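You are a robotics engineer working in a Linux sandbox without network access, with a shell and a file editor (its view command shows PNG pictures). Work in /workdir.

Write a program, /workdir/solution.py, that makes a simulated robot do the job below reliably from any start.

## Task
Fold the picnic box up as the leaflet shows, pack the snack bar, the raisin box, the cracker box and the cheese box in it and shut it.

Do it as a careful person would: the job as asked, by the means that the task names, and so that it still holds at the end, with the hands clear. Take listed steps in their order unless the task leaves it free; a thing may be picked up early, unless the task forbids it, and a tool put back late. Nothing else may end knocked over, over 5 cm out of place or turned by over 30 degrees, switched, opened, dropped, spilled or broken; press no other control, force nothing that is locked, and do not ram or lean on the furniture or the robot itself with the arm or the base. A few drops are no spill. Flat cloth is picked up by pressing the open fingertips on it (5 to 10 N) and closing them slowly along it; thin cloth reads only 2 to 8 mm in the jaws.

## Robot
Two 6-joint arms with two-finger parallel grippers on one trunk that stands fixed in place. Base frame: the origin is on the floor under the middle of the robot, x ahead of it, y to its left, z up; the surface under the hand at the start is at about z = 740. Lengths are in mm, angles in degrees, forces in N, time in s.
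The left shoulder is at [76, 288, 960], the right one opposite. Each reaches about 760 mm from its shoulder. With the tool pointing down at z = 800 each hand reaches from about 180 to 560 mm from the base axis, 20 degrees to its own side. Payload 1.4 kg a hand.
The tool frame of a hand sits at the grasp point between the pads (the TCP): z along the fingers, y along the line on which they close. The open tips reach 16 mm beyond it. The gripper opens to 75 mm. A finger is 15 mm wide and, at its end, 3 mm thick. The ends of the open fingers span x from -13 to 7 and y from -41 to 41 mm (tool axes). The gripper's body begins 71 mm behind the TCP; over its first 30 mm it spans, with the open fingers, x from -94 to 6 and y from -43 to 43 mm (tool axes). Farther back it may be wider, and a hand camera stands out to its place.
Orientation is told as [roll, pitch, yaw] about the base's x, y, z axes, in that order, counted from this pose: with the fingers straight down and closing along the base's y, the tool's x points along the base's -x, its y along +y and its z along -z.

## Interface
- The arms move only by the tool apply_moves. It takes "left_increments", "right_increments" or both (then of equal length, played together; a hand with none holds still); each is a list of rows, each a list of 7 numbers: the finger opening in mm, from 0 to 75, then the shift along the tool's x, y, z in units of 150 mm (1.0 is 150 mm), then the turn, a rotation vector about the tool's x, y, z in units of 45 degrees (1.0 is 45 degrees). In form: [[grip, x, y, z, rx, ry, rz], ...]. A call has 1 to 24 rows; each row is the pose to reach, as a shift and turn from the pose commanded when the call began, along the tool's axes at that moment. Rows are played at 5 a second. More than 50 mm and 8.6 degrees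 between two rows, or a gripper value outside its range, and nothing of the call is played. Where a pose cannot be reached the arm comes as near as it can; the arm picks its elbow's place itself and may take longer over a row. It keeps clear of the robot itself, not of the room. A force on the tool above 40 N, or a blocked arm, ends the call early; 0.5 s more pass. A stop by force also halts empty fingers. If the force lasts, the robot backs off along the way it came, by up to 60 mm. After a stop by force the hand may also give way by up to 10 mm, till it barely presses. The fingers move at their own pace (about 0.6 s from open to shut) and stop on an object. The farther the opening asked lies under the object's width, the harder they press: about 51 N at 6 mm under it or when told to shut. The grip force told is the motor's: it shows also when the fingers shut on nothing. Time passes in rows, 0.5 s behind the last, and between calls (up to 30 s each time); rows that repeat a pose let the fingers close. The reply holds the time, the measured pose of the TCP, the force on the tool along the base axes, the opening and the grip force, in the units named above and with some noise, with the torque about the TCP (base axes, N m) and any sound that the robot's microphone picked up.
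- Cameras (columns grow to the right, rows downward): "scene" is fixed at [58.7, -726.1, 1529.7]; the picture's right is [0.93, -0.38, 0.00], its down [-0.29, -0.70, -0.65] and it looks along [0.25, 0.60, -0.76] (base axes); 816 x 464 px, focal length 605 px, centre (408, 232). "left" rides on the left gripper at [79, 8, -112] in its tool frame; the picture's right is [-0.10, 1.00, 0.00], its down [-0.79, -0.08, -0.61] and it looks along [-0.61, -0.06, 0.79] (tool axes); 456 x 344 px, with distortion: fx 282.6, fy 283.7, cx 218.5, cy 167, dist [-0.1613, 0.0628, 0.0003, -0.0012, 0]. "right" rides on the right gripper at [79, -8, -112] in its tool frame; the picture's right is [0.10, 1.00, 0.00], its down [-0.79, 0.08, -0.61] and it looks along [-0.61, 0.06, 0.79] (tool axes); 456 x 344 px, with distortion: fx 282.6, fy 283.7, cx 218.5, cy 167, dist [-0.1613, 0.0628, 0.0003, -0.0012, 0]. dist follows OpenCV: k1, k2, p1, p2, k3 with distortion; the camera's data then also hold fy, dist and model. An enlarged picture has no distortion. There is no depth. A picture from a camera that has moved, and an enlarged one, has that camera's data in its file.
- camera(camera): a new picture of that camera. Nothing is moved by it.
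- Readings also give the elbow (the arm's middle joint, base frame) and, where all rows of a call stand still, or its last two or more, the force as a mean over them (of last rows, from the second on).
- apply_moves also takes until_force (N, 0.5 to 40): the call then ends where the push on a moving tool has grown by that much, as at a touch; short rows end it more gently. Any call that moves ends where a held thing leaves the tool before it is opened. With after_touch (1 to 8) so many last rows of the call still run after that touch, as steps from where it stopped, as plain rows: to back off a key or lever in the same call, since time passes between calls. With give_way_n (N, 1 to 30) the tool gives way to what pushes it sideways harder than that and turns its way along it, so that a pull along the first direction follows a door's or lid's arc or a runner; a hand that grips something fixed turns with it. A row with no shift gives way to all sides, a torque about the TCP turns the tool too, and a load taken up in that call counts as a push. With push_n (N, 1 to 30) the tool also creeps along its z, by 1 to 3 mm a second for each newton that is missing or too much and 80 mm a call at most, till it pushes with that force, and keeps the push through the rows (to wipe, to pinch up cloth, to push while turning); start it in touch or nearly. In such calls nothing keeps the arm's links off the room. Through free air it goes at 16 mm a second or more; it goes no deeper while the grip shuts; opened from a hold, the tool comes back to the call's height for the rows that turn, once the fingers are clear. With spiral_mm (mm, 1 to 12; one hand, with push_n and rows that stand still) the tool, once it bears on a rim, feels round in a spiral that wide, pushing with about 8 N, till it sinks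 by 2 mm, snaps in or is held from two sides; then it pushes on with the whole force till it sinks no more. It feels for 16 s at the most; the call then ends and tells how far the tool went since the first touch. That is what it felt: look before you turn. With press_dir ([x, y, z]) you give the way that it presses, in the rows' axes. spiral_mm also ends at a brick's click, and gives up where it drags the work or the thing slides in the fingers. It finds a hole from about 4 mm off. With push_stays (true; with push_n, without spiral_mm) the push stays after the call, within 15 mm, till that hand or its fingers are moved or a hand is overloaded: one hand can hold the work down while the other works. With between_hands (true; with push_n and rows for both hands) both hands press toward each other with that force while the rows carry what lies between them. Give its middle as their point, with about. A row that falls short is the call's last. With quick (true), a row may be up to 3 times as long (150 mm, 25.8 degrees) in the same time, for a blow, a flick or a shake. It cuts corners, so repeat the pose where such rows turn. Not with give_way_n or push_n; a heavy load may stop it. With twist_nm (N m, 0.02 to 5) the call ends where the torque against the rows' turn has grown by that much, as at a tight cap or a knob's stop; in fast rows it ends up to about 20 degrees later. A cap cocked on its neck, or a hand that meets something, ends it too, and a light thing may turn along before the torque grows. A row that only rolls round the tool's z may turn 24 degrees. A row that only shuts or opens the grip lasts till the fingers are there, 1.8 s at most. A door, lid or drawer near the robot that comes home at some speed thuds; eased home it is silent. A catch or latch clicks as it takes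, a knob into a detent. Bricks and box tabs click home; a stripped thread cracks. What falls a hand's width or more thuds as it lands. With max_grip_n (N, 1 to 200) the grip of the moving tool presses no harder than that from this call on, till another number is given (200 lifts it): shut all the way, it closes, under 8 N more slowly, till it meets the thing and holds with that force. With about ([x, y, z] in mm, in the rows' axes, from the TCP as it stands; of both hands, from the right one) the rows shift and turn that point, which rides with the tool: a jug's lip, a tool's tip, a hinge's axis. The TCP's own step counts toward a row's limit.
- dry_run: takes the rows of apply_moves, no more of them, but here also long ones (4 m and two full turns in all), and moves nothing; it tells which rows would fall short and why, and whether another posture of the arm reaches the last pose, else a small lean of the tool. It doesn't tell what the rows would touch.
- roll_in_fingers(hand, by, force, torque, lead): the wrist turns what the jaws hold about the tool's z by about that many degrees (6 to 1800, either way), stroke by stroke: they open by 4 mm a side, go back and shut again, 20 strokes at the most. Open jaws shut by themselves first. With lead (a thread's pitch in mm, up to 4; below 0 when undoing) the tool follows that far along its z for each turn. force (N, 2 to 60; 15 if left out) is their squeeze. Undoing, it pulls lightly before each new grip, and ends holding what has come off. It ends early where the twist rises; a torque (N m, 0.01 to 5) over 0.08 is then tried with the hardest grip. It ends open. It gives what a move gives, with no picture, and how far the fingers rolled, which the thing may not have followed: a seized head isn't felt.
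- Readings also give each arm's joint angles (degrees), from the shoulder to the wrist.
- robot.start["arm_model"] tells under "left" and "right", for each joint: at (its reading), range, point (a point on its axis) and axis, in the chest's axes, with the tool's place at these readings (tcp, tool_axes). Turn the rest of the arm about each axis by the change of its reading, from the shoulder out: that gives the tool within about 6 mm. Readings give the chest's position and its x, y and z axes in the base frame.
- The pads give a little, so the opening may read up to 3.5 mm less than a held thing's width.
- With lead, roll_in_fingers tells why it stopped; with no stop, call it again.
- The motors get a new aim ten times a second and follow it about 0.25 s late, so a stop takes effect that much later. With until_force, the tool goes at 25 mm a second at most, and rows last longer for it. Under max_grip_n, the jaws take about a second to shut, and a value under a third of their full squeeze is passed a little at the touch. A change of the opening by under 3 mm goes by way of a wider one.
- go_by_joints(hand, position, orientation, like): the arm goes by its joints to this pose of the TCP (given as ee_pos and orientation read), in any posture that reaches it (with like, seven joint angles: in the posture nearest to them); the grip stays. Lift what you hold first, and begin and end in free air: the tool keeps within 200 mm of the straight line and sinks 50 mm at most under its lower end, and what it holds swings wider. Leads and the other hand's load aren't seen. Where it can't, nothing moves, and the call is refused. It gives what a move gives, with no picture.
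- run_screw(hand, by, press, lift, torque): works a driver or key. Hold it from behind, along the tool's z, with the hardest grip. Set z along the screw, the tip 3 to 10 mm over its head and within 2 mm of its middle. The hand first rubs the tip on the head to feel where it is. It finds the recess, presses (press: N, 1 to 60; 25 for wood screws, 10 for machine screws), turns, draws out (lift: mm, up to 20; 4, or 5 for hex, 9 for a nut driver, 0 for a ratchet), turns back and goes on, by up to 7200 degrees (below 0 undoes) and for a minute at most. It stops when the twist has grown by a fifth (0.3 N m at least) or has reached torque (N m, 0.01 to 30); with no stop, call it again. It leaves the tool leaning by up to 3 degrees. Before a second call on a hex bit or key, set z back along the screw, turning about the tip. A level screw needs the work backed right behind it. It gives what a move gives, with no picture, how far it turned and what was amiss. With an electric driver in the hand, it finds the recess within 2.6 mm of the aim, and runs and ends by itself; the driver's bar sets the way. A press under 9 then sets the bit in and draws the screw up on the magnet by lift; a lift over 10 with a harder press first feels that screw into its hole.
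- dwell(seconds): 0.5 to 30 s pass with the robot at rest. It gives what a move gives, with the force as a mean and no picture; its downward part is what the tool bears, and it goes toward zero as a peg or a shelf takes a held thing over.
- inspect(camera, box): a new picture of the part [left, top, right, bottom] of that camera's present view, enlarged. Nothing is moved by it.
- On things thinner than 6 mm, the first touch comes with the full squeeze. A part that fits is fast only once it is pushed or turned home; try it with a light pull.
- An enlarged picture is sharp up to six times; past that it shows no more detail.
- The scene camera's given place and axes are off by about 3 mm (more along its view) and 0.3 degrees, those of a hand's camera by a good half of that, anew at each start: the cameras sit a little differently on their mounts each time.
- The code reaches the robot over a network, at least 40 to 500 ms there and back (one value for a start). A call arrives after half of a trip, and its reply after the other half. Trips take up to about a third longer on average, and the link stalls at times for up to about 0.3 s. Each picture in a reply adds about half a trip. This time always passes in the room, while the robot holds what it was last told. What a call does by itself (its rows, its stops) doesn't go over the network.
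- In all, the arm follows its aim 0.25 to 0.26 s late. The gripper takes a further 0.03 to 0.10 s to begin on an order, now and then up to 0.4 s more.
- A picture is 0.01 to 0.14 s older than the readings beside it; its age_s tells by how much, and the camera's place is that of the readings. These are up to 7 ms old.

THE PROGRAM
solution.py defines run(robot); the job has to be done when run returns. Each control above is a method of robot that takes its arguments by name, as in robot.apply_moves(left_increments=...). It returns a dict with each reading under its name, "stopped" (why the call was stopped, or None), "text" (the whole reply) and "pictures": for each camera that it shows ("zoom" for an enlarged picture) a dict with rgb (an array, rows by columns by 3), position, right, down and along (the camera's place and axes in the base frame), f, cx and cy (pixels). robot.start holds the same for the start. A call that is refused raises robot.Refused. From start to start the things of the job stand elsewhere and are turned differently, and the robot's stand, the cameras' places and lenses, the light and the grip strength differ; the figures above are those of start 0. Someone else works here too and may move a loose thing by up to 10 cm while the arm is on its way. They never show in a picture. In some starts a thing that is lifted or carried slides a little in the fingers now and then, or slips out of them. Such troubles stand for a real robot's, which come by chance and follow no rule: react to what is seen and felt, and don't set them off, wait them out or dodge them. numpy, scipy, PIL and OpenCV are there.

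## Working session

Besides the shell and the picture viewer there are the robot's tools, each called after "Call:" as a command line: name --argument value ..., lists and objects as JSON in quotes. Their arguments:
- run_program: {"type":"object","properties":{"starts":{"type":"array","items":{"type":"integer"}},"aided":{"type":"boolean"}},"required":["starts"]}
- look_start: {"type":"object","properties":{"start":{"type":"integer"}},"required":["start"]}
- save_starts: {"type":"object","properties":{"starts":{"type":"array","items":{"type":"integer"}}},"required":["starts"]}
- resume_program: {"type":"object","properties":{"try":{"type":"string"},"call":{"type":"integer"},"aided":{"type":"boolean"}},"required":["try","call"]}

Start 0 reads:
time_s: 0.0
left_ee_pos: [325.3, 79.9, 952.4]
left_orientation: [0.0, -0.3, -0.1]
left_wrist_force: [-0.6, -0.2, 0.3]
left_wrist_torque: [0.02, 0.0, -0.01]
left_opening: 75.0
left_finger_force: 0.1
left_joint angles: [35.5, 23.8, 0.0, 81.9, 74.0, 90.1, 35.4]
left_elbow: [162.9, 226.0, 1201.9]
right_ee_pos: [324.0, -264.9, 952.1]
right_orientation: [0.3, -0.2, 0.1]
right_wrist_force: [-0.3, -0.8, 0.1]
right_wrist_torque: [-0.01, -0.01, -0.01]
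right_opening: 75.0
right_finger_force: 0.1
right_joint angles: [6.4, 8.3, 0.0, 102.0, 69.5, 89.8, 6.2]
right_elbow: [118.0, -294.0, 1221.0]
chest position: [-0.0, -0.1, 960.0]
chest axes: [[1.0, -0.0002, 0.0], [0.0002, 1.0, 0.0], [0.0, 0.0, 1.0]]
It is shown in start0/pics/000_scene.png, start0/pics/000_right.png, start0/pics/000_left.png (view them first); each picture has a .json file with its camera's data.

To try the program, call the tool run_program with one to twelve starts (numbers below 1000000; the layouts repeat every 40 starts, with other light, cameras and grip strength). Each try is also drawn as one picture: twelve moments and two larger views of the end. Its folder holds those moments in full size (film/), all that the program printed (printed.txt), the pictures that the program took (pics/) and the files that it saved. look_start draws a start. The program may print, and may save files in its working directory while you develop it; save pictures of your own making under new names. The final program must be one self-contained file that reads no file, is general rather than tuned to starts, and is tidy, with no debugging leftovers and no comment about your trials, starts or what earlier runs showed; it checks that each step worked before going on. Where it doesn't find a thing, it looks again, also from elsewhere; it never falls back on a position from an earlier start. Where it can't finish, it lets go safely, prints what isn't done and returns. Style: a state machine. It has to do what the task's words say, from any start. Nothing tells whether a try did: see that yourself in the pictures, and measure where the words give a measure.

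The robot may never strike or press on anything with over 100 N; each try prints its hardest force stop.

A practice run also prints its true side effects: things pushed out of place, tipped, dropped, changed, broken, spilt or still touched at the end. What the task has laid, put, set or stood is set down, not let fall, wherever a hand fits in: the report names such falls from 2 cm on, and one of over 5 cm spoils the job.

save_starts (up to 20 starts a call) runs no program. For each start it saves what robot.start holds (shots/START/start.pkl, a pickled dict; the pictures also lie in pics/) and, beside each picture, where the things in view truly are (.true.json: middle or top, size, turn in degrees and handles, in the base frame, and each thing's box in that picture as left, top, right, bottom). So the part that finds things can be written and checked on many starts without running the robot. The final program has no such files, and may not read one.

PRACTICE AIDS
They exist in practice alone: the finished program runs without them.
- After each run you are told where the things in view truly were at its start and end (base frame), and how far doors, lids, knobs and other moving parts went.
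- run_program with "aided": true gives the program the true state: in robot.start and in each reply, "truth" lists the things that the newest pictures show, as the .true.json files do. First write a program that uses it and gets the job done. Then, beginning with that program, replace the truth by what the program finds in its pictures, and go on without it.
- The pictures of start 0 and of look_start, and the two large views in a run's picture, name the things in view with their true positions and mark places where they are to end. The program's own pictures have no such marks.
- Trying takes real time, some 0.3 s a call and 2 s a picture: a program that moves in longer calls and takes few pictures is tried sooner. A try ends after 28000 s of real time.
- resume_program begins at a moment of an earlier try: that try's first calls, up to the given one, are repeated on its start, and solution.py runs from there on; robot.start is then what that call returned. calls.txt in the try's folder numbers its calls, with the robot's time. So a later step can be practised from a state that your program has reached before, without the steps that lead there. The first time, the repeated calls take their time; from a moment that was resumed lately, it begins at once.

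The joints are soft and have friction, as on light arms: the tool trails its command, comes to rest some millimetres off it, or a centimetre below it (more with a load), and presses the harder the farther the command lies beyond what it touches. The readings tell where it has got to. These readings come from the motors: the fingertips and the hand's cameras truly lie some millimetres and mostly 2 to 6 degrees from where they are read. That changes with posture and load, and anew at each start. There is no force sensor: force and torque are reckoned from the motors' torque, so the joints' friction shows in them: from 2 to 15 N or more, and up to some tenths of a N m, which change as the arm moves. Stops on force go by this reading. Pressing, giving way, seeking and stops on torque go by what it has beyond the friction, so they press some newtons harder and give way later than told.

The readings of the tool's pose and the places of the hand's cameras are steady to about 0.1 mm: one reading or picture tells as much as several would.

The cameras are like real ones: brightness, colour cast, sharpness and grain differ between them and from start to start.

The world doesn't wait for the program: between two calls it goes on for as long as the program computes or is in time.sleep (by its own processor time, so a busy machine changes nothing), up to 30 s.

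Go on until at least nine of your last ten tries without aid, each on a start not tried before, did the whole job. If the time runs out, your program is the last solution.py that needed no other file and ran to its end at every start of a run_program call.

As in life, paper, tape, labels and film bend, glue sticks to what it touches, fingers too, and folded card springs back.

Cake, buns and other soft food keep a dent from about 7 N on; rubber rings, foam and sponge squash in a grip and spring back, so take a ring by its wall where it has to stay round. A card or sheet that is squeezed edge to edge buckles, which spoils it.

```bash
cd /workdir && ls -laR . | head -50 && cat start0/pics/*.json
```

```text
.:
total 16
drwxr-xr-x  4 agent agent 4096 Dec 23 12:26 .
drwxr-xr-x 22 root  root  4096 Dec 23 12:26 ..
drwxr-xr-x  2 agent agent 4096 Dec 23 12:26 pics
drwxr-xr-x  3 agent agent 4096 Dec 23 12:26 start0

./pics:
total 8
drwxr-xr-x 2 agent agent 4096 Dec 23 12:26 .
drwxr-xr-x 4 agent agent 4096 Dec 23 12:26 ..

./start0:
total 12
drwxr-xr-x 3 agent agent 4096 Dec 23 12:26 .
drwxr-xr-x 4 agent agent 4096 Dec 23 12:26 ..
drwxr-xr-x 2 agent agent 4096 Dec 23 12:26 pics

./start0/pics:
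total 988
drwxr-xr-x 2 agent agent   4096 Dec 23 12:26 .
drwxr-xr-x 3 agent agent   4096 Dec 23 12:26 ..
-rw-r--r-- 1 agent agent    275 Jan  1  1970 000_left.json
-rw-r--r-- 1 agent agent 240033 Jan  1  1970 000_left.png
-rw-r--r-- 1 agent agent    275 Jan  1  1970 000_right.json
-rw-r--r-- 1 agent agent 195209 Jan  1  1970 000_right.png
-rw-r--r-- 1 agent agent    194 Jan  1  1970 000_scene.json
-rw-r--r-- 1 agent agent 551107 Jan  1  1970 000_scene.png
{"position": [245.6, 88.0, 1064.9], "right": [0.0986, 0.9952, -0.0017], "down": [0.7838, -0.0766, 0.6163], "along": [0.6131, -0.062, -0.7876], "f": 282.6, "cx": 218.5, "cy": 167.0, "fy": 283.7, "dist": [-0.1613, 0.0628, 0.0003, -0.0012, 0], "model": "radial", "age_s": 0.116}{"position": [244.6, -274.0, 1064.6], "right": [-0.0997, 0.995, 0.0022], "down": [0.7843, 0.0773, 0.6155], "along": [0.6124, 0.0631, -0.7881], "f": 282.6, "cx": 218.5, "cy": 167.0, "fy": 283.7, "dist": [-0.1613, 0.0628, 0.0003, -0.0012, 0], "model": "radial", "age_s": 0.109}{"position": [58.7, -726.1, 1529.7], "right": [0.9259, -0.3778, 0.0], "down": [-0.286, -0.701, -0.6533], "along": [0.2468, 0.6049, -0.7571], "f": 605.3, "cx": 408.0, "cy": 232.0, "age_s": 0.096}
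```

View /workdir/start0/pics/000_scene.png

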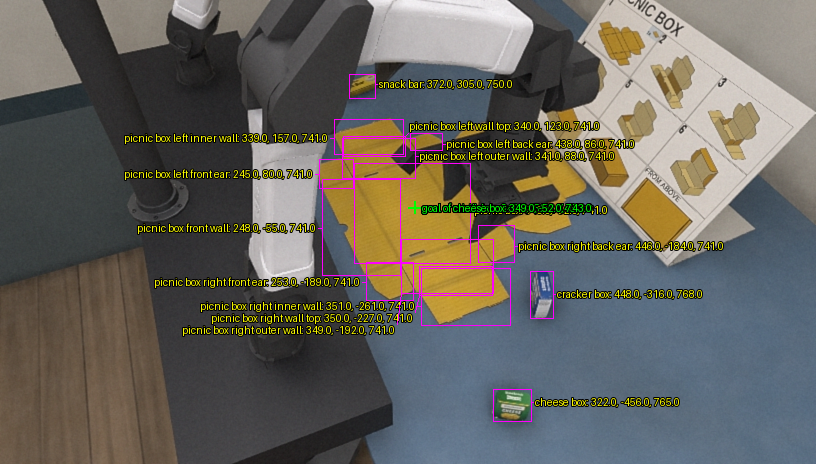

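View /workdir/start0/pics/000_right.png

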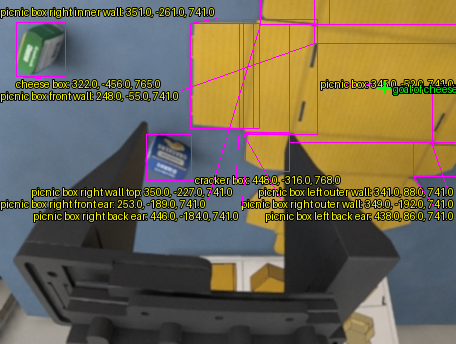

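View /workdir/start0/pics/000_left.png

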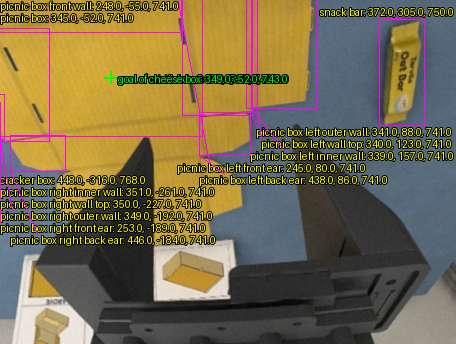

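Call:
save_starts --starts '[0,1,2,3,4,5,6,7,8,9,10,11,12,13,14,15,16,17,18,19]'

```text
shots/0: start.pkl, pics/000_scene.true.json, pics/000_right.true.json, pics/000_left.true.json
shots/1: start.pkl, pics/000_scene.true.json, pics/000_right.true.json, pics/000_left.true.json
shots/2: start.pkl, pics/000_scene.true.json, pics/000_right.true.json, pics/000_left.true.json
shots/3: start.pkl, pics/000_scene.true.json, pics/000_right.true.json, pics/000_left.true.json
shots/4: start.pkl, pics/000_scene.true.json, pics/000_right.true.json, pics/000_left.true.json
shots/5: start.pkl, pics/000_scene.true.json, pics/000_right.true.json, pics/000_left.true.json
shots/6: start.pkl, pics/000_scene.true.json, pics/000_right.true.json, pics/000_left.true.json
shots/7: start.pkl, pics/000_scene.true.json, pics/000_right.true.json, pics/000_left.true.json
shots/8: start.pkl, pics/000_scene.true.json, pics/000_right.true.json, pics/000_left.true.json
shots/9: start.pkl, pics/000_scene.true.json, pics/000_right.true.json, pics/000_left.true.json
shots/10: start.pkl, pics/000_scene.true.json, pics/000_right.true.json, pics/000_left.true.json
shots/11: start.pkl, pics/000_scene.true.json, pics/000_right.true.json, pics/000_left.true.json
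shots/12: start.pkl, pics/000_scene.true.json, pics/000_right.true.json, pics/000_left.true.json
shots/13: start.pkl, pics/000_scene.true.json, pics/000_right.true.json, pics/000_left.true.json
shots/14: start.pkl, pics/000_scene.true.json, pics/000_right.true.json, pics/000_left.true.json
shots/15: start.pkl, pics/000_scene.true.json, pics/000_right.true.json, pics/000_left.true.json
shots/16: start.pkl, pics/000_scene.true.json, pics/000_right.true.json, pics/000_left.true.json
shots/17: start.pkl, pics/000_scene.true.json, pics/000_right.true.json, pics/000_left.true.json
shots/18: start.pkl, pics/000_scene.true.json, pics/000_right.true.json, pics/000_left.true.json
shots/19: start.pkl, pics/000_scene.true.json, pics/000_right.true.json, pics/000_left.true.json
```

```bash
cd /workdir && ls shots shots/0 shots/0/pics; nproc; free -g; python3 -V; python3 -c "import cv2,scipy,numpy;print(cv2.__version__,scipy.__version__,numpy.__version__)"; pip list 2>/dev/null
```

```text
shots:
0
1
10
11
12
13
14
15
16
17
18
19
2
3
4
5
6
7
8
9

shots/0:
pics
start.pkl

shots/0/pics:
000_left.json
000_left.png
000_left.true.json
000_right.json
000_right.png
000_right.true.json
000_scene.json
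000_scene.png
000_scene.true.json
2
               total        used        free      shared  buff/cache   available
Mem:               3           0           3           0           0           3
Swap:              0           0           0
Python 3.13.15
4.12.0 1.16.1 2.3.5
```

```bash
cd /workdir && cat shots/0/pics/000_scene.true.json; echo; python3 -c "
import pickle
s=pickle.load(open('shots/0/start.pkl','rb'))
for k,v in s.items():
    if k=='pictures':
        for c,p in v.items(): print(c,{a:(b.shape if a=='rgb' else b) for a,b in p.items()})
    else: print(k,':',v)
"
```

```text
{"time_s": 0.0, "things": [{"name": "picnic box", "centre": [345.0, -52.0, 741.0], "size": [216.0, 133.0, 3.0], "yaw": -88.0, "tilt": 0, "foot_top_z": [740.0, 743.0], "box": [354, 163, 470, 263]}, {"name": "snack bar", "centre": [372.0, 305.0, 750.0], "size": [125.0, 34.0, 21.0], "yaw": 10.0, "tilt": 0, "foot_top_z": [740.0, 761.0], "box": [349, 74, 375, 98]}, {"name": "picnic box inside", "top": [349.0, -52.0, 743.0], "size": [172.0, 106.0], "yaw": -88.0}, {"name": "cracker box", "centre": [448.0, -316.0, 768.0], "size": [52.0, 22.0, 56.0], "yaw": -113.0, "tilt": 0, "foot_top_z": [740.0, 796.0], "box": [530, 271, 553, 318]}, {"name": "cheese box", "centre": [322.0, -456.0, 765.0], "size": [46.0, 20.0, 50.0], "yaw": -31.0, "tilt": 0, "foot_top_z": [740.0, 790.0], "box": [493, 389, 531, 421]}, {"name": "picnic box left outer wall", "centre": [341.0, 88.0, 741.0], "moves": "turns", "axis": [1.0, 0.03, 0.0], "pivot": [342.0, 56.0, 741.0], "now": 0.0, "shut_open": [90.0, 0.0], "box": [342, 138, 415, 178]}, {"name": "picnic box right inner wall", "centre": [351.0, -261.0, 741.0], "handles": [[352.0, -284.0, 741.0]], "moves": "turns", "axis": [-1.0, -0.03, 0.0], "pivot": [351.0, -230.0, 741.0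], "now": 0.0, "shut_open": [90.0, 0.0], "box": [421, 268, 510, 325]}, {"name": "picnic box left wall top", "centre": [340.0, 123.0, 741.0], "moves": "turns", "axis": [1.0, 0.03, 0.0], "pivot": [340.0, 119.0, 741.0], "now": 0.0, "shut_open": [90.0, 0.0], "box": [343, 136, 405, 156]}, {"name": "picnic box right wall top", "centre": [350.0, -227.0, 741.0], "moves": "turns", "axis": [-1.0, -0.03, 0.0], "pivot": [350.0, -223.0, 741.0], "now": 0.0, "shut_open": [90.0, 0.0], "box": [419, 266, 492, 295]}, {"name": "picnic box left inner wall", "centre": [339.0, 157.0, 741.0], "handles": [[339.0, 181.0, 741.0]], "moves": "turns", "axis": [1.0, 0.03, 0.0], "pivot": [340.0, 126.0, 741.0], "now": 0.0, "shut_open": [90.0, 0.0], "box": [334, 119, 403, 154]}, {"name": "picnic box left front ear", "centre": [245.0, 80.0, 741.0], "handles": [[248.0, 105.0, 741.0]], "moves": "turns", "axis": [1.0, 0.03, 0.0], "pivot": [244.0, 50.0, 741.0], "now": -0.0, "shut_open": [90.0, 0.0], "box": [319, 159, 353, 188]}, {"name": "picnic box right outer wall", "centre": [349.0, -192.0, 741.0], "moves": "turns", "axis": [-1.0, -0.03, 0.0], "pivot": [349.0, -160.0, 741.0], "now": 0.0, "shut_open": [90.0, 0.0], "box": [401, 239, 493, 293]}, {"name": "picnic box right front ear", "centre": [253.0, -189.0, 741.0], "handles": [[257.0, -214.0, 741.0]], "moves": "turns", "axis": [-1.0, -0.03, 0.0], "pivot": [250.0, -160.0, 741.0], "now": -0.0, "shut_open": [90.0, 0.0], "box": [366, 262, 413, 300]}, {"name": "picnic box left back ear", "centre": [438.0, 86.0, 741.0], "handles": [[433.0, 110.0, 741.0]], "moves": "turns", "axis": [1.0, 0.03, 0.0], "pivot": [441.0, 56.0, 741.0], "now": 0.0, "shut_open": [90.0, 0.0], "box": [410, 133, 442, 150]}, {"name": "picnic box right back ear", "centre": [446.0, -184.0, 741.0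], "handles": [[443.0, -208.0, 741.0]], "moves": "turns", "axis": [-1.0, -0.03, 0.0], "pivot": [447.0, -154.0, 741.0], "now": 0.0, "shut_open": [90.0, 0.0], "box": [478, 225, 514, 262]}, {"name": "picnic box front wall", "centre": [248.0, -55.0, 741.0], "moves": "turns", "axis": [-0.03, 1.0, 0.0], "pivot": [279.0, -54.0, 741.0], "now": 0.0, "shut_open": [90.0, 0.0], "box": [322, 179, 400, 275]}]}
stopped : None
text : time_s: 0.0
left_ee_pos: [325.3, 79.9, 952.4]
left_orientation: [0.0, -0.3, -0.1]
left_wrist_force: [-0.6, -0.2, 0.3]
left_wrist_torque: [0.02, 0.0, -0.01]
left_opening: 75.0
left_finger_force: 0.1
left_joint angles: [35.5, 23.8, 0.0, 81.9, 74.0, 90.1, 35.4]
left_elbow: [162.9, 226.0, 1201.9]
right_ee_pos: [324.0, -264.9, 952.1]
right_orientation: [0.3, -0.2, 0.1]
right_wrist_force: [-0.3, -0.8, 0.1]
right_wrist_torque: [-0.01, -0.01, -0.01]
right_opening: 75.0
right_finger_force: 0.1
right_joint angles: [6.4, 8.3, 0.0, 102.0, 69.5, 89.8, 6.2]
right_elbow: [118.0, -294.0, 1221.0]
chest position: [-0.0, -0.1, 960.0]
chest axes: [[1.0, -0.0002, 0.0], [0.0002, 1.0, 0.0], [0.0, 0.0, 1.0]]
time_s : 0.0
left_ee_pos : [325.3, 79.9, 952.4]
left_orientation : [0.0, -0.3, -0.1]
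left_wrist_force : [-0.6, -0.2, 0.3]
left_wrist_torque : [0.02, 0.0, -0.01]
left_opening : 75.0
left_finger_force : 0.1
left_joint angles : [35.5, 23.8, 0.0, 81.9, 74.0, 90.1, 35.4]
left_elbow : [162.9, 226.0, 1201.9]
right_ee_pos : [324.0, -264.9, 952.1]
right_orientation : [0.3, -0.2, 0.1]
right_wrist_force : [-0.3, -0.8, 0.1]
right_wrist_torque : [-0.01, -0.01, -0.01]
right_opening : 75.0
right_finger_force : 0.1
right_joint angles : [6.4, 8.3, 0.0, 102.0, 69.5, 89.8, 6.2]
right_elbow : [118.0, -294.0, 1221.0]
chest position : [-0.0, -0.1, 960.0]
chest axes : [[1.0, -0.0002, 0.0], [0.0002, 1.0, 0.0], [0.0, 0.0, 1.0]]
scene {'position': array([  58.7, -726.1, 1529.7]), 'right': array([ 0.9259, -0.3778,  0.    ]), 'down': array([-0.286 , -0.701 , -0.6533]), 'along': array([ 0.2468,  0.6049, -0.7571]), 'f': 605.3, 'cx': 408.0, 'cy': 232.0, 'age_s': 0.096, 'rgb': (464, 816, 3)}
right {'position': array([ 244.6, -274. , 1064.6]), 'right': array([-0.0997,  0.995 ,  0.0022]), 'down': array([0.7843, 0.0773, 0.6155]), 'along': array([ 0.6124,  0.0631, -0.7881]), 'f': 282.6, 'cx': 218.5, 'cy': 167.0, 'fy': 283.7, 'dist': array([-0.1613,  0.0628,  0.0003, -0.0012,  0.    ]), 'model': 'radial', 'age_s': 0.109, 'rgb': (344, 456, 3)}
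left {'position': array([ 245.6,   88. , 1064.9]), 'right': array([ 0.0986,  0.9952, -0.0017]), 'down': array([ 0.7838, -0.0766,  0.6163]), 'along': array([ 0.6131, -0.062 , -0.7876]), 'f': 282.6, 'cx': 218.5, 'cy': 167.0, 'fy': 283.7, 'dist': array([-0.1613,  0.0628,  0.0003, -0.0012,  0.    ]), 'model': 'radial', 'age_s': 0.116, 'rgb': (344, 456, 3)}
arm_model : {'left': {'at': [35.5, 23.81, 0.0, 81.93, 74.03, 90.15, 35.4], 'range': [[-148.0, 173.0], [-88.0, 118.0], [0.0, 0.0], [2.0, 175.0], [-88.0, 88.0], [2.0, 178.0], [-118.0, 118.0]], 'point': [[60.0, 300.0, -40.9], [76.3, 288.4, 0.0], [76.3, 288.4, 0.0], [163.1, 226.5, 241.5], [368.3, 80.1, 232.8], [400.7, 57.0, 159.0], [368.7, 79.9, 123.5]], 'axis': [[0.0, 0.0, -1.0], [0.5807, 0.8141, 0.0], [0.0, 0.0, 0.0], [0.5807, 0.8141, 0.0], [0.5807, 0.8141, 0.0], [0.8141, -0.5807, 0.004], [-0.0048, 0.0003, 1.0]], 'slides': [False, False, False, False, False, False, False], 'tcp': [325.3, 80.0, -7.7], 'tool_axes': [[-1.0, 0.0017, -0.0048], [0.0017, 1.0, -0.0003], [0.0048, -0.0003, -1.0]]}, 'right': {'at': [6.36, 8.31, 0.0, 101.96, 69.48, 89.76, 6.24], 'range': [[-148.0, 173.0], [-88.0, 118.0], [0.0, 0.0], [2.0, 175.0], [-88.0, 88.0], [2.0, 178.0], [-118.0, 118.0]], 'point': [[60.0, -300.0, -40.9], [79.9, -297.8, 0.0], [79.9, -297.8, 0.0], [117.8, -293.5, 261.2], [366.9, -265.8, 232.6], [406.5, -261.4, 158.8], [367.3, -265.6, 123.3]], 'axis': [[0.0, 0.0, 1.0], [-0.1108, 0.9938, 0.0], [0.0, 0.0, 0.0], [-0.1108, 0.9938, 0.0], [-0.1108, 0.9938, 0.0], [-0.9938, -0.1108, -0.0043], [0.0038, 0.0046, -1.0]], 'slides': [False, False, False, False, False, False, False], 'tcp': [323.8, -265.1, -7.9], 'tool_axes': [[-1.0, -0.0021, -0.0038], [-0.0021, 1.0, 0.0046], [0.0038, 0.0046, -1.0]]}}
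```

View /workdir/shots/0/pics/000_scene.png

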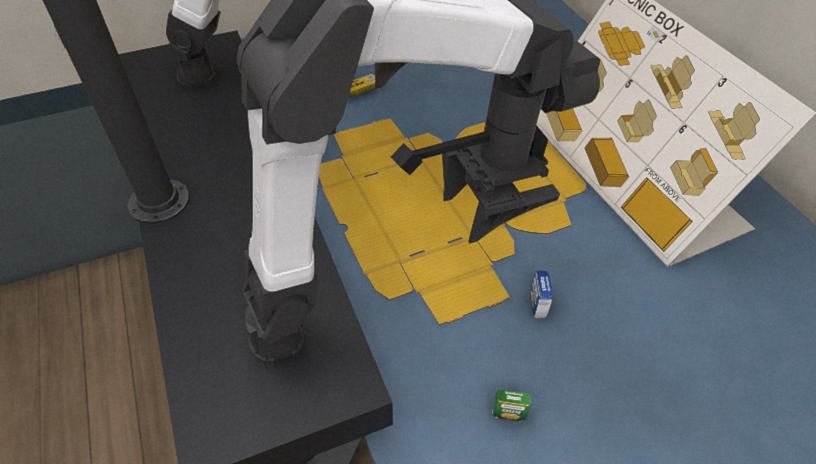

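Call:
save_starts --starts '[20,21,22,23,24,25,26,27,28,29,30,31,32,33,34,35,36,37,38,39]'

```text
shots/20: start.pkl, pics/000_scene.true.json, pics/000_right.true.json, pics/000_left.true.json
shots/21: start.pkl, pics/000_scene.true.json, pics/000_right.true.json, pics/000_left.true.json
shots/22: start.pkl, pics/000_scene.true.json, pics/000_right.true.json, pics/000_left.true.json
shots/23: start.pkl, pics/000_scene.true.json, pics/000_right.true.json, pics/000_left.true.json
shots/24: start.pkl, pics/000_scene.true.json, pics/000_right.true.json, pics/000_left.true.json
shots/25: start.pkl, pics/000_scene.true.json, pics/000_right.true.json, pics/000_left.true.json
shots/26: start.pkl, pics/000_scene.true.json, pics/000_right.true.json, pics/000_left.true.json
shots/27: start.pkl, pics/000_scene.true.json, pics/000_right.true.json, pics/000_left.true.json
shots/28: start.pkl, pics/000_scene.true.json, pics/000_right.true.json, pics/000_left.true.json
shots/29: start.pkl, pics/000_scene.true.json, pics/000_right.true.json, pics/000_left.true.json
shots/30: start.pkl, pics/000_scene.true.json, pics/000_right.true.json, pics/000_left.true.json
shots/31: start.pkl, pics/000_scene.true.json, pics/000_right.true.json, pics/000_left.true.json
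shots/32: start.pkl, pics/000_scene.true.json, pics/000_right.true.json, pics/000_left.true.json
shots/33: start.pkl, pics/000_scene.true.json, pics/000_right.true.json, pics/000_left.true.json
shots/34: start.pkl, pics/000_scene.true.json, pics/000_right.true.json, pics/000_left.true.json
shots/35: start.pkl, pics/000_scene.true.json, pics/000_right.true.json, pics/000_left.true.json
shots/36: start.pkl, pics/000_scene.true.json, pics/000_right.true.json, pics/000_left.true.json
shots/37: start.pkl, pics/000_scene.true.json, pics/000_right.true.json, pics/000_left.true.json
shots/38: start.pkl, pics/000_scene.true.json, pics/000_right.true.json, pics/000_left.true.json
shots/39: start.pkl, pics/000_scene.true.json, pics/000_right.true.json, pics/000_left.true.json
```

```bash
cd /workdir && mkdir -p tmp && cat > tmp/mont.py <<'E'
import cv2,numpy as np,sys
def mont(files,cols,out,scale=1.0,labels=None):
    ims=[]
    for i,f in enumerate(files):
        im=cv2.imread(f) if isinstance(f,str) else f
        im=cv2.resize(im,None,fx=scale,fy=scale,interpolation=cv2.INTER_AREA if scale<1 else cv2.INTER_CUBIC)
        if labels: cv2.putText(im,str(labels[i]),(4,16),0,0.55,(0,0,255),2)
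        ims.append(im)
    h=max(i.shape[0] for i in ims);w=max(i.shape[1] for i in ims)
    rows=(len(ims)+cols-1)//cols
    M=np.zeros((rows*h,cols*w,3),np.uint8)
    for i,im in enumerate(ims):
        M[i//cols*h:i//cols*h+im.shape[0],i%cols*w:i%cols*w+im.shape[1]]=im
    cv2.imwrite(out,M)
E
python3 - <<'E'
import sys;sys.path.insert(0,'tmp')
from mont import *
mont([f'shots/{i}/pics/000_scene.png' for i in range(20)],4,'tmp/m1.png',0.6,list(range(20)))
mont([f'shots/{i}/pics/000_scene.png' for i in range(20,40)],4,'tmp/m2.png',0.6,list(range(20,40)))
import json,pickle
for i in range(40):
    T={}
    for c in ['scene','left','right']:
        for t in json.load(open(f'shots/{i}/pics/000_{c}.true.json'))['things']: T[t['name']]=t
    s=pickle.load(open(f'shots/{i}/start.pkl','rb'))
    print(i,' | '.join(f"{n[:6]} {[int(v) for v in t['centre']]} {[int(v) for v in t['size']]} {int(t['yaw'])}" for n,t in sorted(T.items()) if 'size' in t and 'centre' in t))
E
```

```text
0 cheese [322, -456, 765] [46, 20, 50] -31 | cracke [448, -316, 768] [52, 22, 56] -113 | picnic [345, -52, 741] [216, 133, 3] -88 | snack  [372, 305, 750] [125, 34, 21] 10
1 cheese [700, -243, 765] [46, 20, 50] 167 | cracke [688, -383, 768] [52, 22, 56] 108 | picnic [413, -72, 741] [216, 133, 3] -82 | raisin [457, 222, 768] [42, 19, 56] 170 | snack  [599, 194, 750] [125, 34, 21] 44
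2 cheese [639, -221, 765] [46, 20, 50] -39 | cracke [453, -418, 768] [52, 22, 56] 97 | picnic [272, -73, 741] [216, 133, 3] -74 | raisin [289, 212, 768] [42, 19, 56] -23 | snack  [488, 252, 750] [125, 34, 21] 180
3 cheese [333, -249, 765] [46, 20, 50] -10 | cracke [728, -106, 768] [52, 22, 56] 53 | picnic [419, -28, 741] [216, 133, 3] -73 | raisin [751, 246, 768] [42, 19, 56] -17 | snack  [501, 261, 750] [125, 34, 21] 12
4 cheese [447, -384, 765] [46, 20, 50] -121 | cracke [618, -226, 768] [52, 22, 56] -87 | picnic [355, -108, 741] [216, 133, 3] -70 | raisin [524, 173, 768] [42, 19, 56] 163 | snack  [362, 203, 750] [125, 34, 21] -167
5 cheese [317, -470, 765] [46, 20, 50] -150 | cracke [325, -341, 768] [52, 22, 56] -151 | picnic [338, -83, 741] [216, 133, 3] -63 | raisin [404, 186, 768] [42, 19, 56] 83 | snack  [324, 325, 750] [125, 34, 21] -10
6 cheese [655, -210, 765] [46, 20, 50] -5 | cracke [524, -232, 768] [52, 22, 56] -134 | picnic [429, 63, 741] [216, 133, 3] -72 | raisin [437, 416, 768] [42, 19, 56] -89 | snack  [321, 367, 750] [125, 34, 21] 157
7 cheese [507, -228, 765] [46, 20, 50] 76 | cracke [398, -431, 768] [52, 22, 56] 3 | picnic [310, -39, 741] [216, 133, 3] -79 | raisin [478, 276, 768] [42, 19, 56] 121 | snack  [277, 290, 750] [125, 34, 21] 3
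8 cheese [499, -131, 765] [46, 20, 50] 22 | cracke [376, -285, 768] [52, 22, 56] 130 | picnic [326, 52, 741] [216, 133, 3] -72 | raisin [466, 348, 768] [42, 19, 56] -145 | snack  [343, 343, 750] [125, 34, 21] -170
9 cheese [549, -210, 765] [46, 20, 50] 8 | cracke [403, -179, 768] [52, 22, 56] 88 | picnic [432, 76, 741] [216, 133, 3] -59 | raisin [485, 342, 768] [42, 19, 56] 97 | snack  [391, 463, 750] [125, 34, 21] 96
10 cheese [390, -388, 765] [46, 20, 50] -84 | cracke [587, -311, 768] [52, 22, 56] 84 | picnic [413, -29, 741] [216, 133, 3] -107 | raisin [319, 204, 768] [42, 19, 56] 21 | snack  [564, 259, 750] [125, 34, 21] -160
11 cheese [343, -256, 765] [46, 20, 50] -12 | cracke [368, -317, 768] [52, 22, 56] 1 | picnic [291, 38, 741] [216, 133, 3] -88 | raisin [462, 288, 768] [42, 19, 56] -169 | snack  [433, 392, 750] [125, 34, 21] 48
12 cheese [645, -305, 765] [46, 20, 50] 3 | cracke [538, -414, 768] [52, 22, 56] 100 | picnic [373, -22, 741] [216, 133, 3] -106 | raisin [569, 170, 768] [42, 19, 56] -129 | snack  [693, 282, 750] [125, 34, 21] -16
13 cheese [530, -332, 765] [46, 20, 50] 125 | cracke [241, -365, 768] [52, 22, 56] 62 | picnic [344, -124, 741] [216, 133, 3] -86 | raisin [391, 167, 768] [42, 19, 56] 163 | snack  [286, 209, 750] [125, 34, 21] 153
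14 cheese [543, -258, 765] [46, 20, 50] -148 | cracke [458, -306, 768] [52, 22, 56] 121 | picnic [439, 131, 741] [216, 133, 3] -55 | raisin [415, 383, 768] [42, 19, 56] -30 | snack  [356, 459, 750] [125, 34, 21] -15
15 cheese [235, -326, 765] [46, 20, 50] -81 | cracke [516, -281, 768] [52, 22, 56] 100 | picnic [344, -35, 741] [216, 133, 3] -94 | raisin [476, 378, 768] [42, 19, 56] 111 | snack  [590, 255, 750] [125, 34, 21] -34
16 cheese [366, -306, 765] [46, 20, 50] 180 | cracke [572, -292, 768] [52, 22, 56] 125 | picnic [441, -29, 741] [216, 133, 3] -83 | raisin [566, 200, 768] [42, 19, 56] 122 | snack  [507, 279, 750] [125, 34, 21] -23
17 cheese [363, -401, 765] [46, 20, 50] 133 | cracke [531, -368, 768] [52, 22, 56] 110 | picnic [337, -74, 741] [216, 133, 3] -115 | raisin [571, 125, 768] [42, 19, 56] 44 | snack  [432, 254, 750] [125, 34, 21] 62
18 cheese [387, -369, 765] [46, 20, 50] 30 | cracke [252, -293, 768] [52, 22, 56] 170 | picnic [419, 0, 741] [216, 133, 3] -98 | raisin [295, 215, 768] [42, 19, 56] 164 | snack  [451, 364, 750] [125, 34, 21] 50
19 cheese [565, -156, 765] [46, 20, 50] -35 | cracke [356, -305, 768] [52, 22, 56] 102 | picnic [330, 83, 741] [216, 133, 3] -106 | raisin [481, 379, 768] [42, 19, 56] 10 | snack  [499, 468, 750] [125, 34, 21] 54
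20 cheese [455, -287, 765] [46, 20, 50] 101 | cracke [683, -227, 768] [52, 22, 56] 97 | picnic [372, 29, 741] [216, 133, 3] -56 | raisin [611, 321, 768] [42, 19, 56] -100 | snack  [376, 362, 750] [125, 34, 21] 175
21 cheese [360, -406, 765] [46, 20, 50] -38 | cracke [612, -368, 768] [52, 22, 56] -52 | picnic [375, -57, 741] [216, 133, 3] -122 | raisin [543, 209, 768] [42, 19, 56] -71 | snack  [645, 131, 750] [125, 34, 21] -170
22 cheese [537, -388, 765] [46, 20, 50] 136 | cracke [333, -280, 768] [52, 22, 56] -127 | picnic [413, -10, 741] [216, 133, 3] -107 | raisin [647, 134, 768] [42, 19, 56] 139 | snack  [443, 324, 750] [125, 34, 21] -100
23 cheese [443, -441, 765] [46, 20, 50] 22 | cracke [322, -337, 768] [52, 22, 56] 3 | picnic [321, 19, 741] [216, 133, 3] -108 | raisin [452, 279, 768] [42, 19, 56] 51 | snack  [284, 383, 750] [125, 34, 21] -166
24 cheese [496, -501, 765] [46, 20, 50] -34 | cracke [257, -362, 768] [52, 22, 56] 143 | picnic [321, -41, 741] [216, 133, 3] -59 | raisin [429, 298, 768] [42, 19, 56] 105 | snack  [264, 257, 750] [125, 34, 21] 170
25 cheese [389, -461, 765] [46, 20, 50] -19 | cracke [243, -382, 768] [52, 22, 56] 159 | picnic [367, 30, 741] [216, 133, 3] -98 | raisin [548, 254, 768] [42, 19, 56] 111 | snack  [384, 349, 750] [125, 34, 21] 1
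26 cheese [535, -160, 765] [46, 20, 50] -53 | cracke [267, -279, 768] [52, 22, 56] -177 | picnic [326, 108, 741] [216, 133, 3] -92 | raisin [408, 457, 768] [42, 19, 56] -98 | snack  [514, 352, 750] [125, 34, 21] 173
27 cheese [412, -416, 765] [46, 20, 50] 27 | cracke [531, -395, 768] [52, 22, 56] -134 | picnic [424, -61, 741] [216, 133, 3] -67 | raisin [466, 232, 768] [42, 19, 56] 65 | snack  [317, 360, 750] [125, 34, 21] -92
28 cheese [354, -269, 765] [46, 20, 50] 30 | cracke [584, -253, 768] [52, 22, 56] -51 | picnic [284, 28, 741] [216, 133, 3] -81 | raisin [392, 254, 768] [42, 19, 56] -118 | snack  [340, 422, 750] [125, 34, 21] 97
29 cheese [288, -255, 765] [46, 20, 50] 24 | cracke [511, -209, 768] [52, 22, 56] -56 | picnic [275, 53, 741] [216, 133, 3] -104 | raisin [311, 329, 768] [42, 19, 56] -156 | snack  [372, 479, 750] [125, 34, 21] 60
30 cheese [563, -293, 765] [46, 20, 50] -154 | cracke [310, -245, 768] [52, 22, 56] -152 | picnic [419, 38, 741] [216, 133, 3] -78 | raisin [563, 380, 768] [42, 19, 56] -36 | snack  [365, 425, 750] [125, 34, 21] -62
31 cheese [565, -181, 765] [46, 20, 50] -69 | cracke [328, -249, 768] [52, 22, 56] 50 | picnic [312, 33, 741] [216, 133, 3] -88 | raisin [462, 240, 768] [42, 19, 56] -52 | snack  [491, 394, 750] [125, 34, 21] -162
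32 cheese [246, -424, 765] [46, 20, 50] -120 | cracke [532, -294, 768] [52, 22, 56] -139 | picnic [318, -54, 741] [216, 133, 3] -61 | raisin [370, 209, 768] [42, 19, 56] 65 | snack  [429, 341, 750] [125, 34, 21] 66
33 cheese [400, -187, 765] [46, 20, 50] -19 | cracke [376, -276, 768] [52, 22, 56] -152 | picnic [277, 91, 741] [216, 133, 3] -99 | raisin [525, 247, 768] [42, 19, 56] -61 | snack  [380, 436, 750] [125, 34, 21] 98
34 cheese [605, -324, 765] [46, 20, 50] 102 | cracke [593, -248, 768] [52, 22, 56] -94 | picnic [420, -60, 741] [216, 133, 3] -83 | raisin [432, 249, 768] [42, 19, 56] -71 | snack  [272, 187, 750] [125, 34, 21] -160
35 cheese [449, -341, 765] [46, 20, 50] 128 | cracke [600, -228, 768] [52, 22, 56] 151 | picnic [447, -13, 741] [216, 133, 3] -87 | raisin [613, 230, 768] [42, 19, 56] 114 | snack  [546, 377, 750] [125, 34, 21] -125
36 cheese [389, -328, 765] [46, 20, 50] 152 | cracke [508, -349, 768] [52, 22, 56] -51 | picnic [418, 38, 741] [216, 133, 3] -93 | raisin [390, 379, 768] [42, 19, 56] -180 | snack  [623, 368, 750] [125, 34, 21] 67
37 cheese [517, -216, 765] [46, 20, 50] 84 | cracke [650, -132, 768] [52, 22, 56] 114 | picnic [343, 103, 741] [216, 133, 3] -122 | raisin [414, 454, 768] [42, 19, 56] 0 | snack  [516, 378, 750] [125, 34, 21] 159
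38 cheese [412, -284, 765] [46, 20, 50] 162 | cracke [450, -213, 768] [52, 22, 56] -121 | picnic [323, 104, 741] [216, 133, 3] -74 | raisin [438, 345, 768] [42, 19, 56] 67 | snack  [231, 449, 750] [125, 34, 21] 83
39 cheese [332, -270, 765] [46, 20, 50] -66 | cracke [630, -170, 768] [52, 22, 56] 139 | picnic [393, -34, 741] [216, 133, 3] -71 | raisin [457, 318, 768] [42, 19, 56] 39 | snack  [569, 373, 750] [125, 34, 21] -99
```

View /workdir/tmp/m1.png

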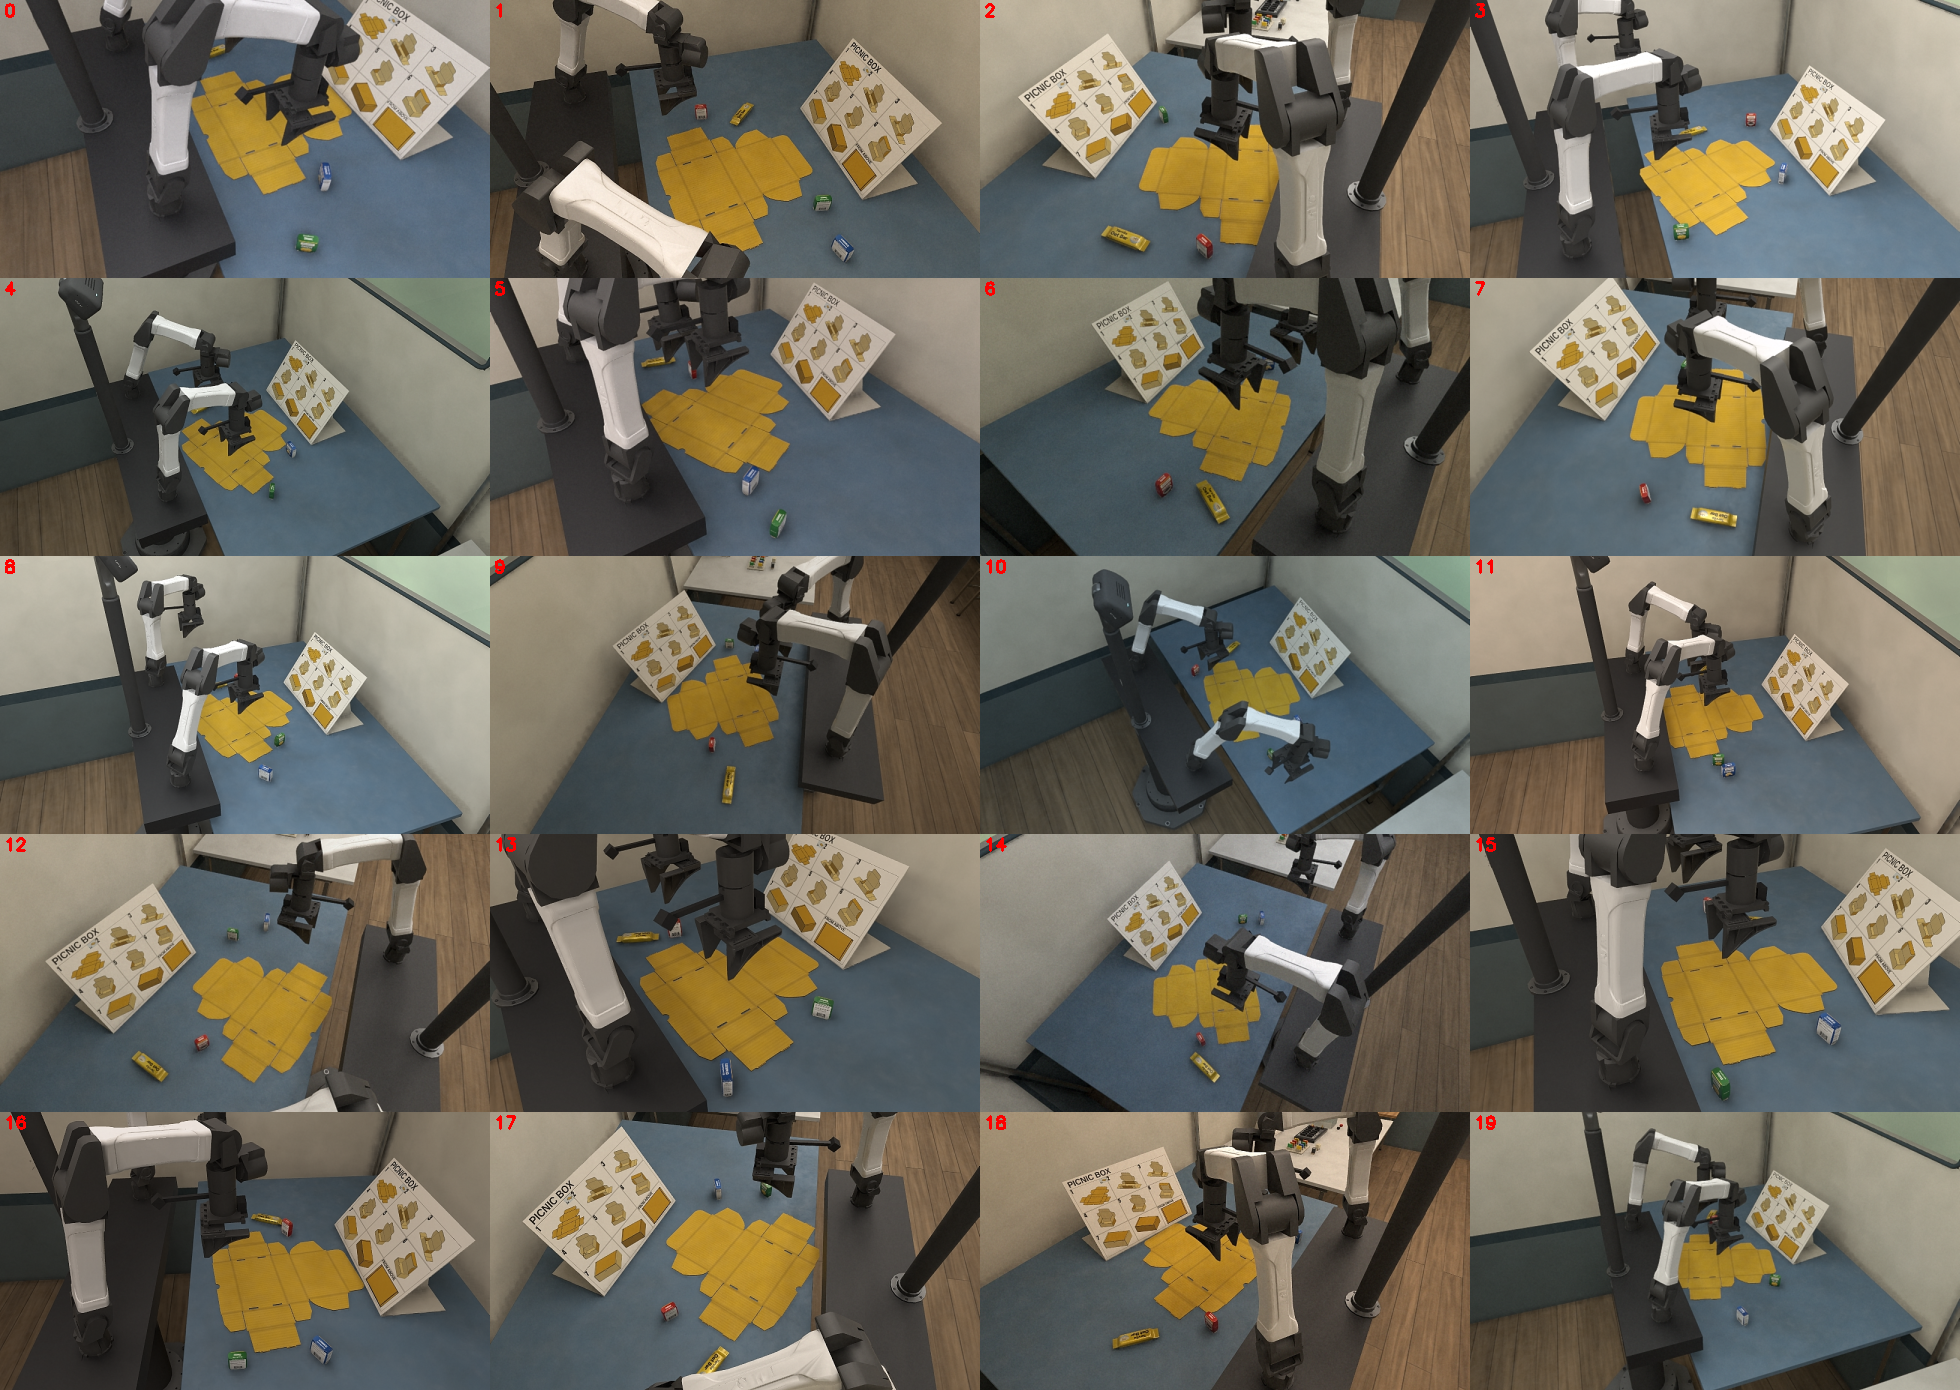

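View /workdir/tmp/m2.png

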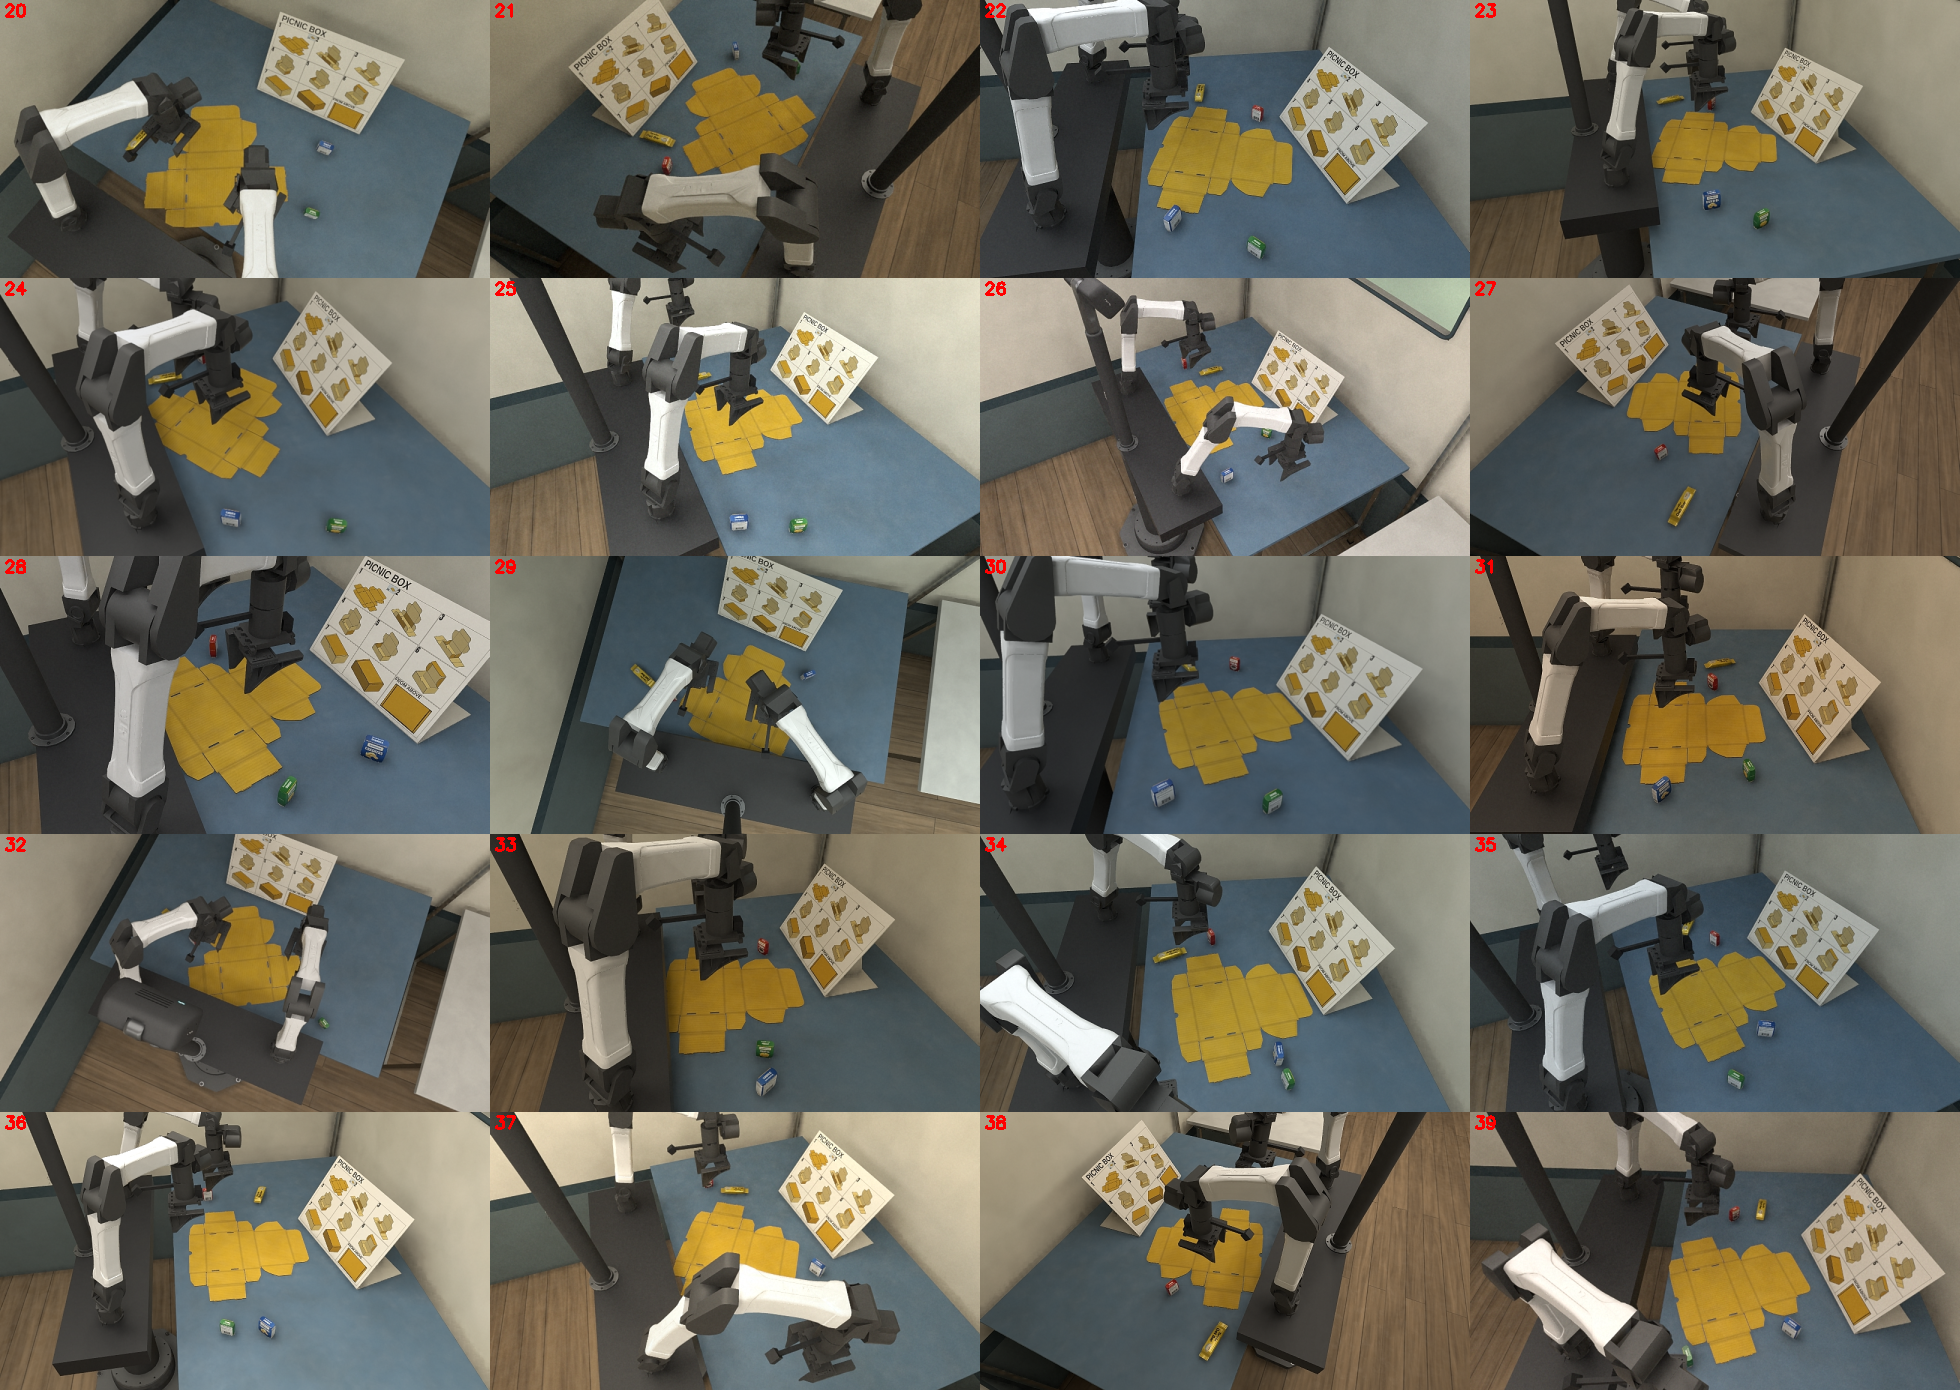

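```bash
cd /workdir && cat > solution.py <<'E'
import numpy as np, cv2, pickle
def run(robot):
    def sv(n,r):
        p=r['pictures']['zoom']; cv2.imwrite(n+'.png',p['rgb'][:,:,::-1]); pickle.dump(r,open(n+'.pkl','wb'))
        print(n,p['rgb'].shape,{k:v for k,v in p.items() if k!='rgb'}, r['text'][:300])
    sv('leaf',robot.inspect(camera='scene',box=[490,70,745,345]))
    sv('leafa',robot.inspect(camera='scene',box=[520,80,640,200]))
    sv('leafb',robot.inspect(camera='scene',box=[600,130,720,260]))
    sv('leafc',robot.inspect(camera='scene',box=[495,160,625,290]))
    sv('leafd',robot.inspect(camera='scene',box=[560,220,680,340]))
    sv('blank',robot.inspect(camera='scene',box=[270,170,530,365]))
    r=robot.camera(camera='scene')
    print(r.keys())
    print(r['text'])
    print(r.get('truth'))
    print([a for a in dir(robot) if not a.startswith('_')])
E
```

```text
(no output)
```

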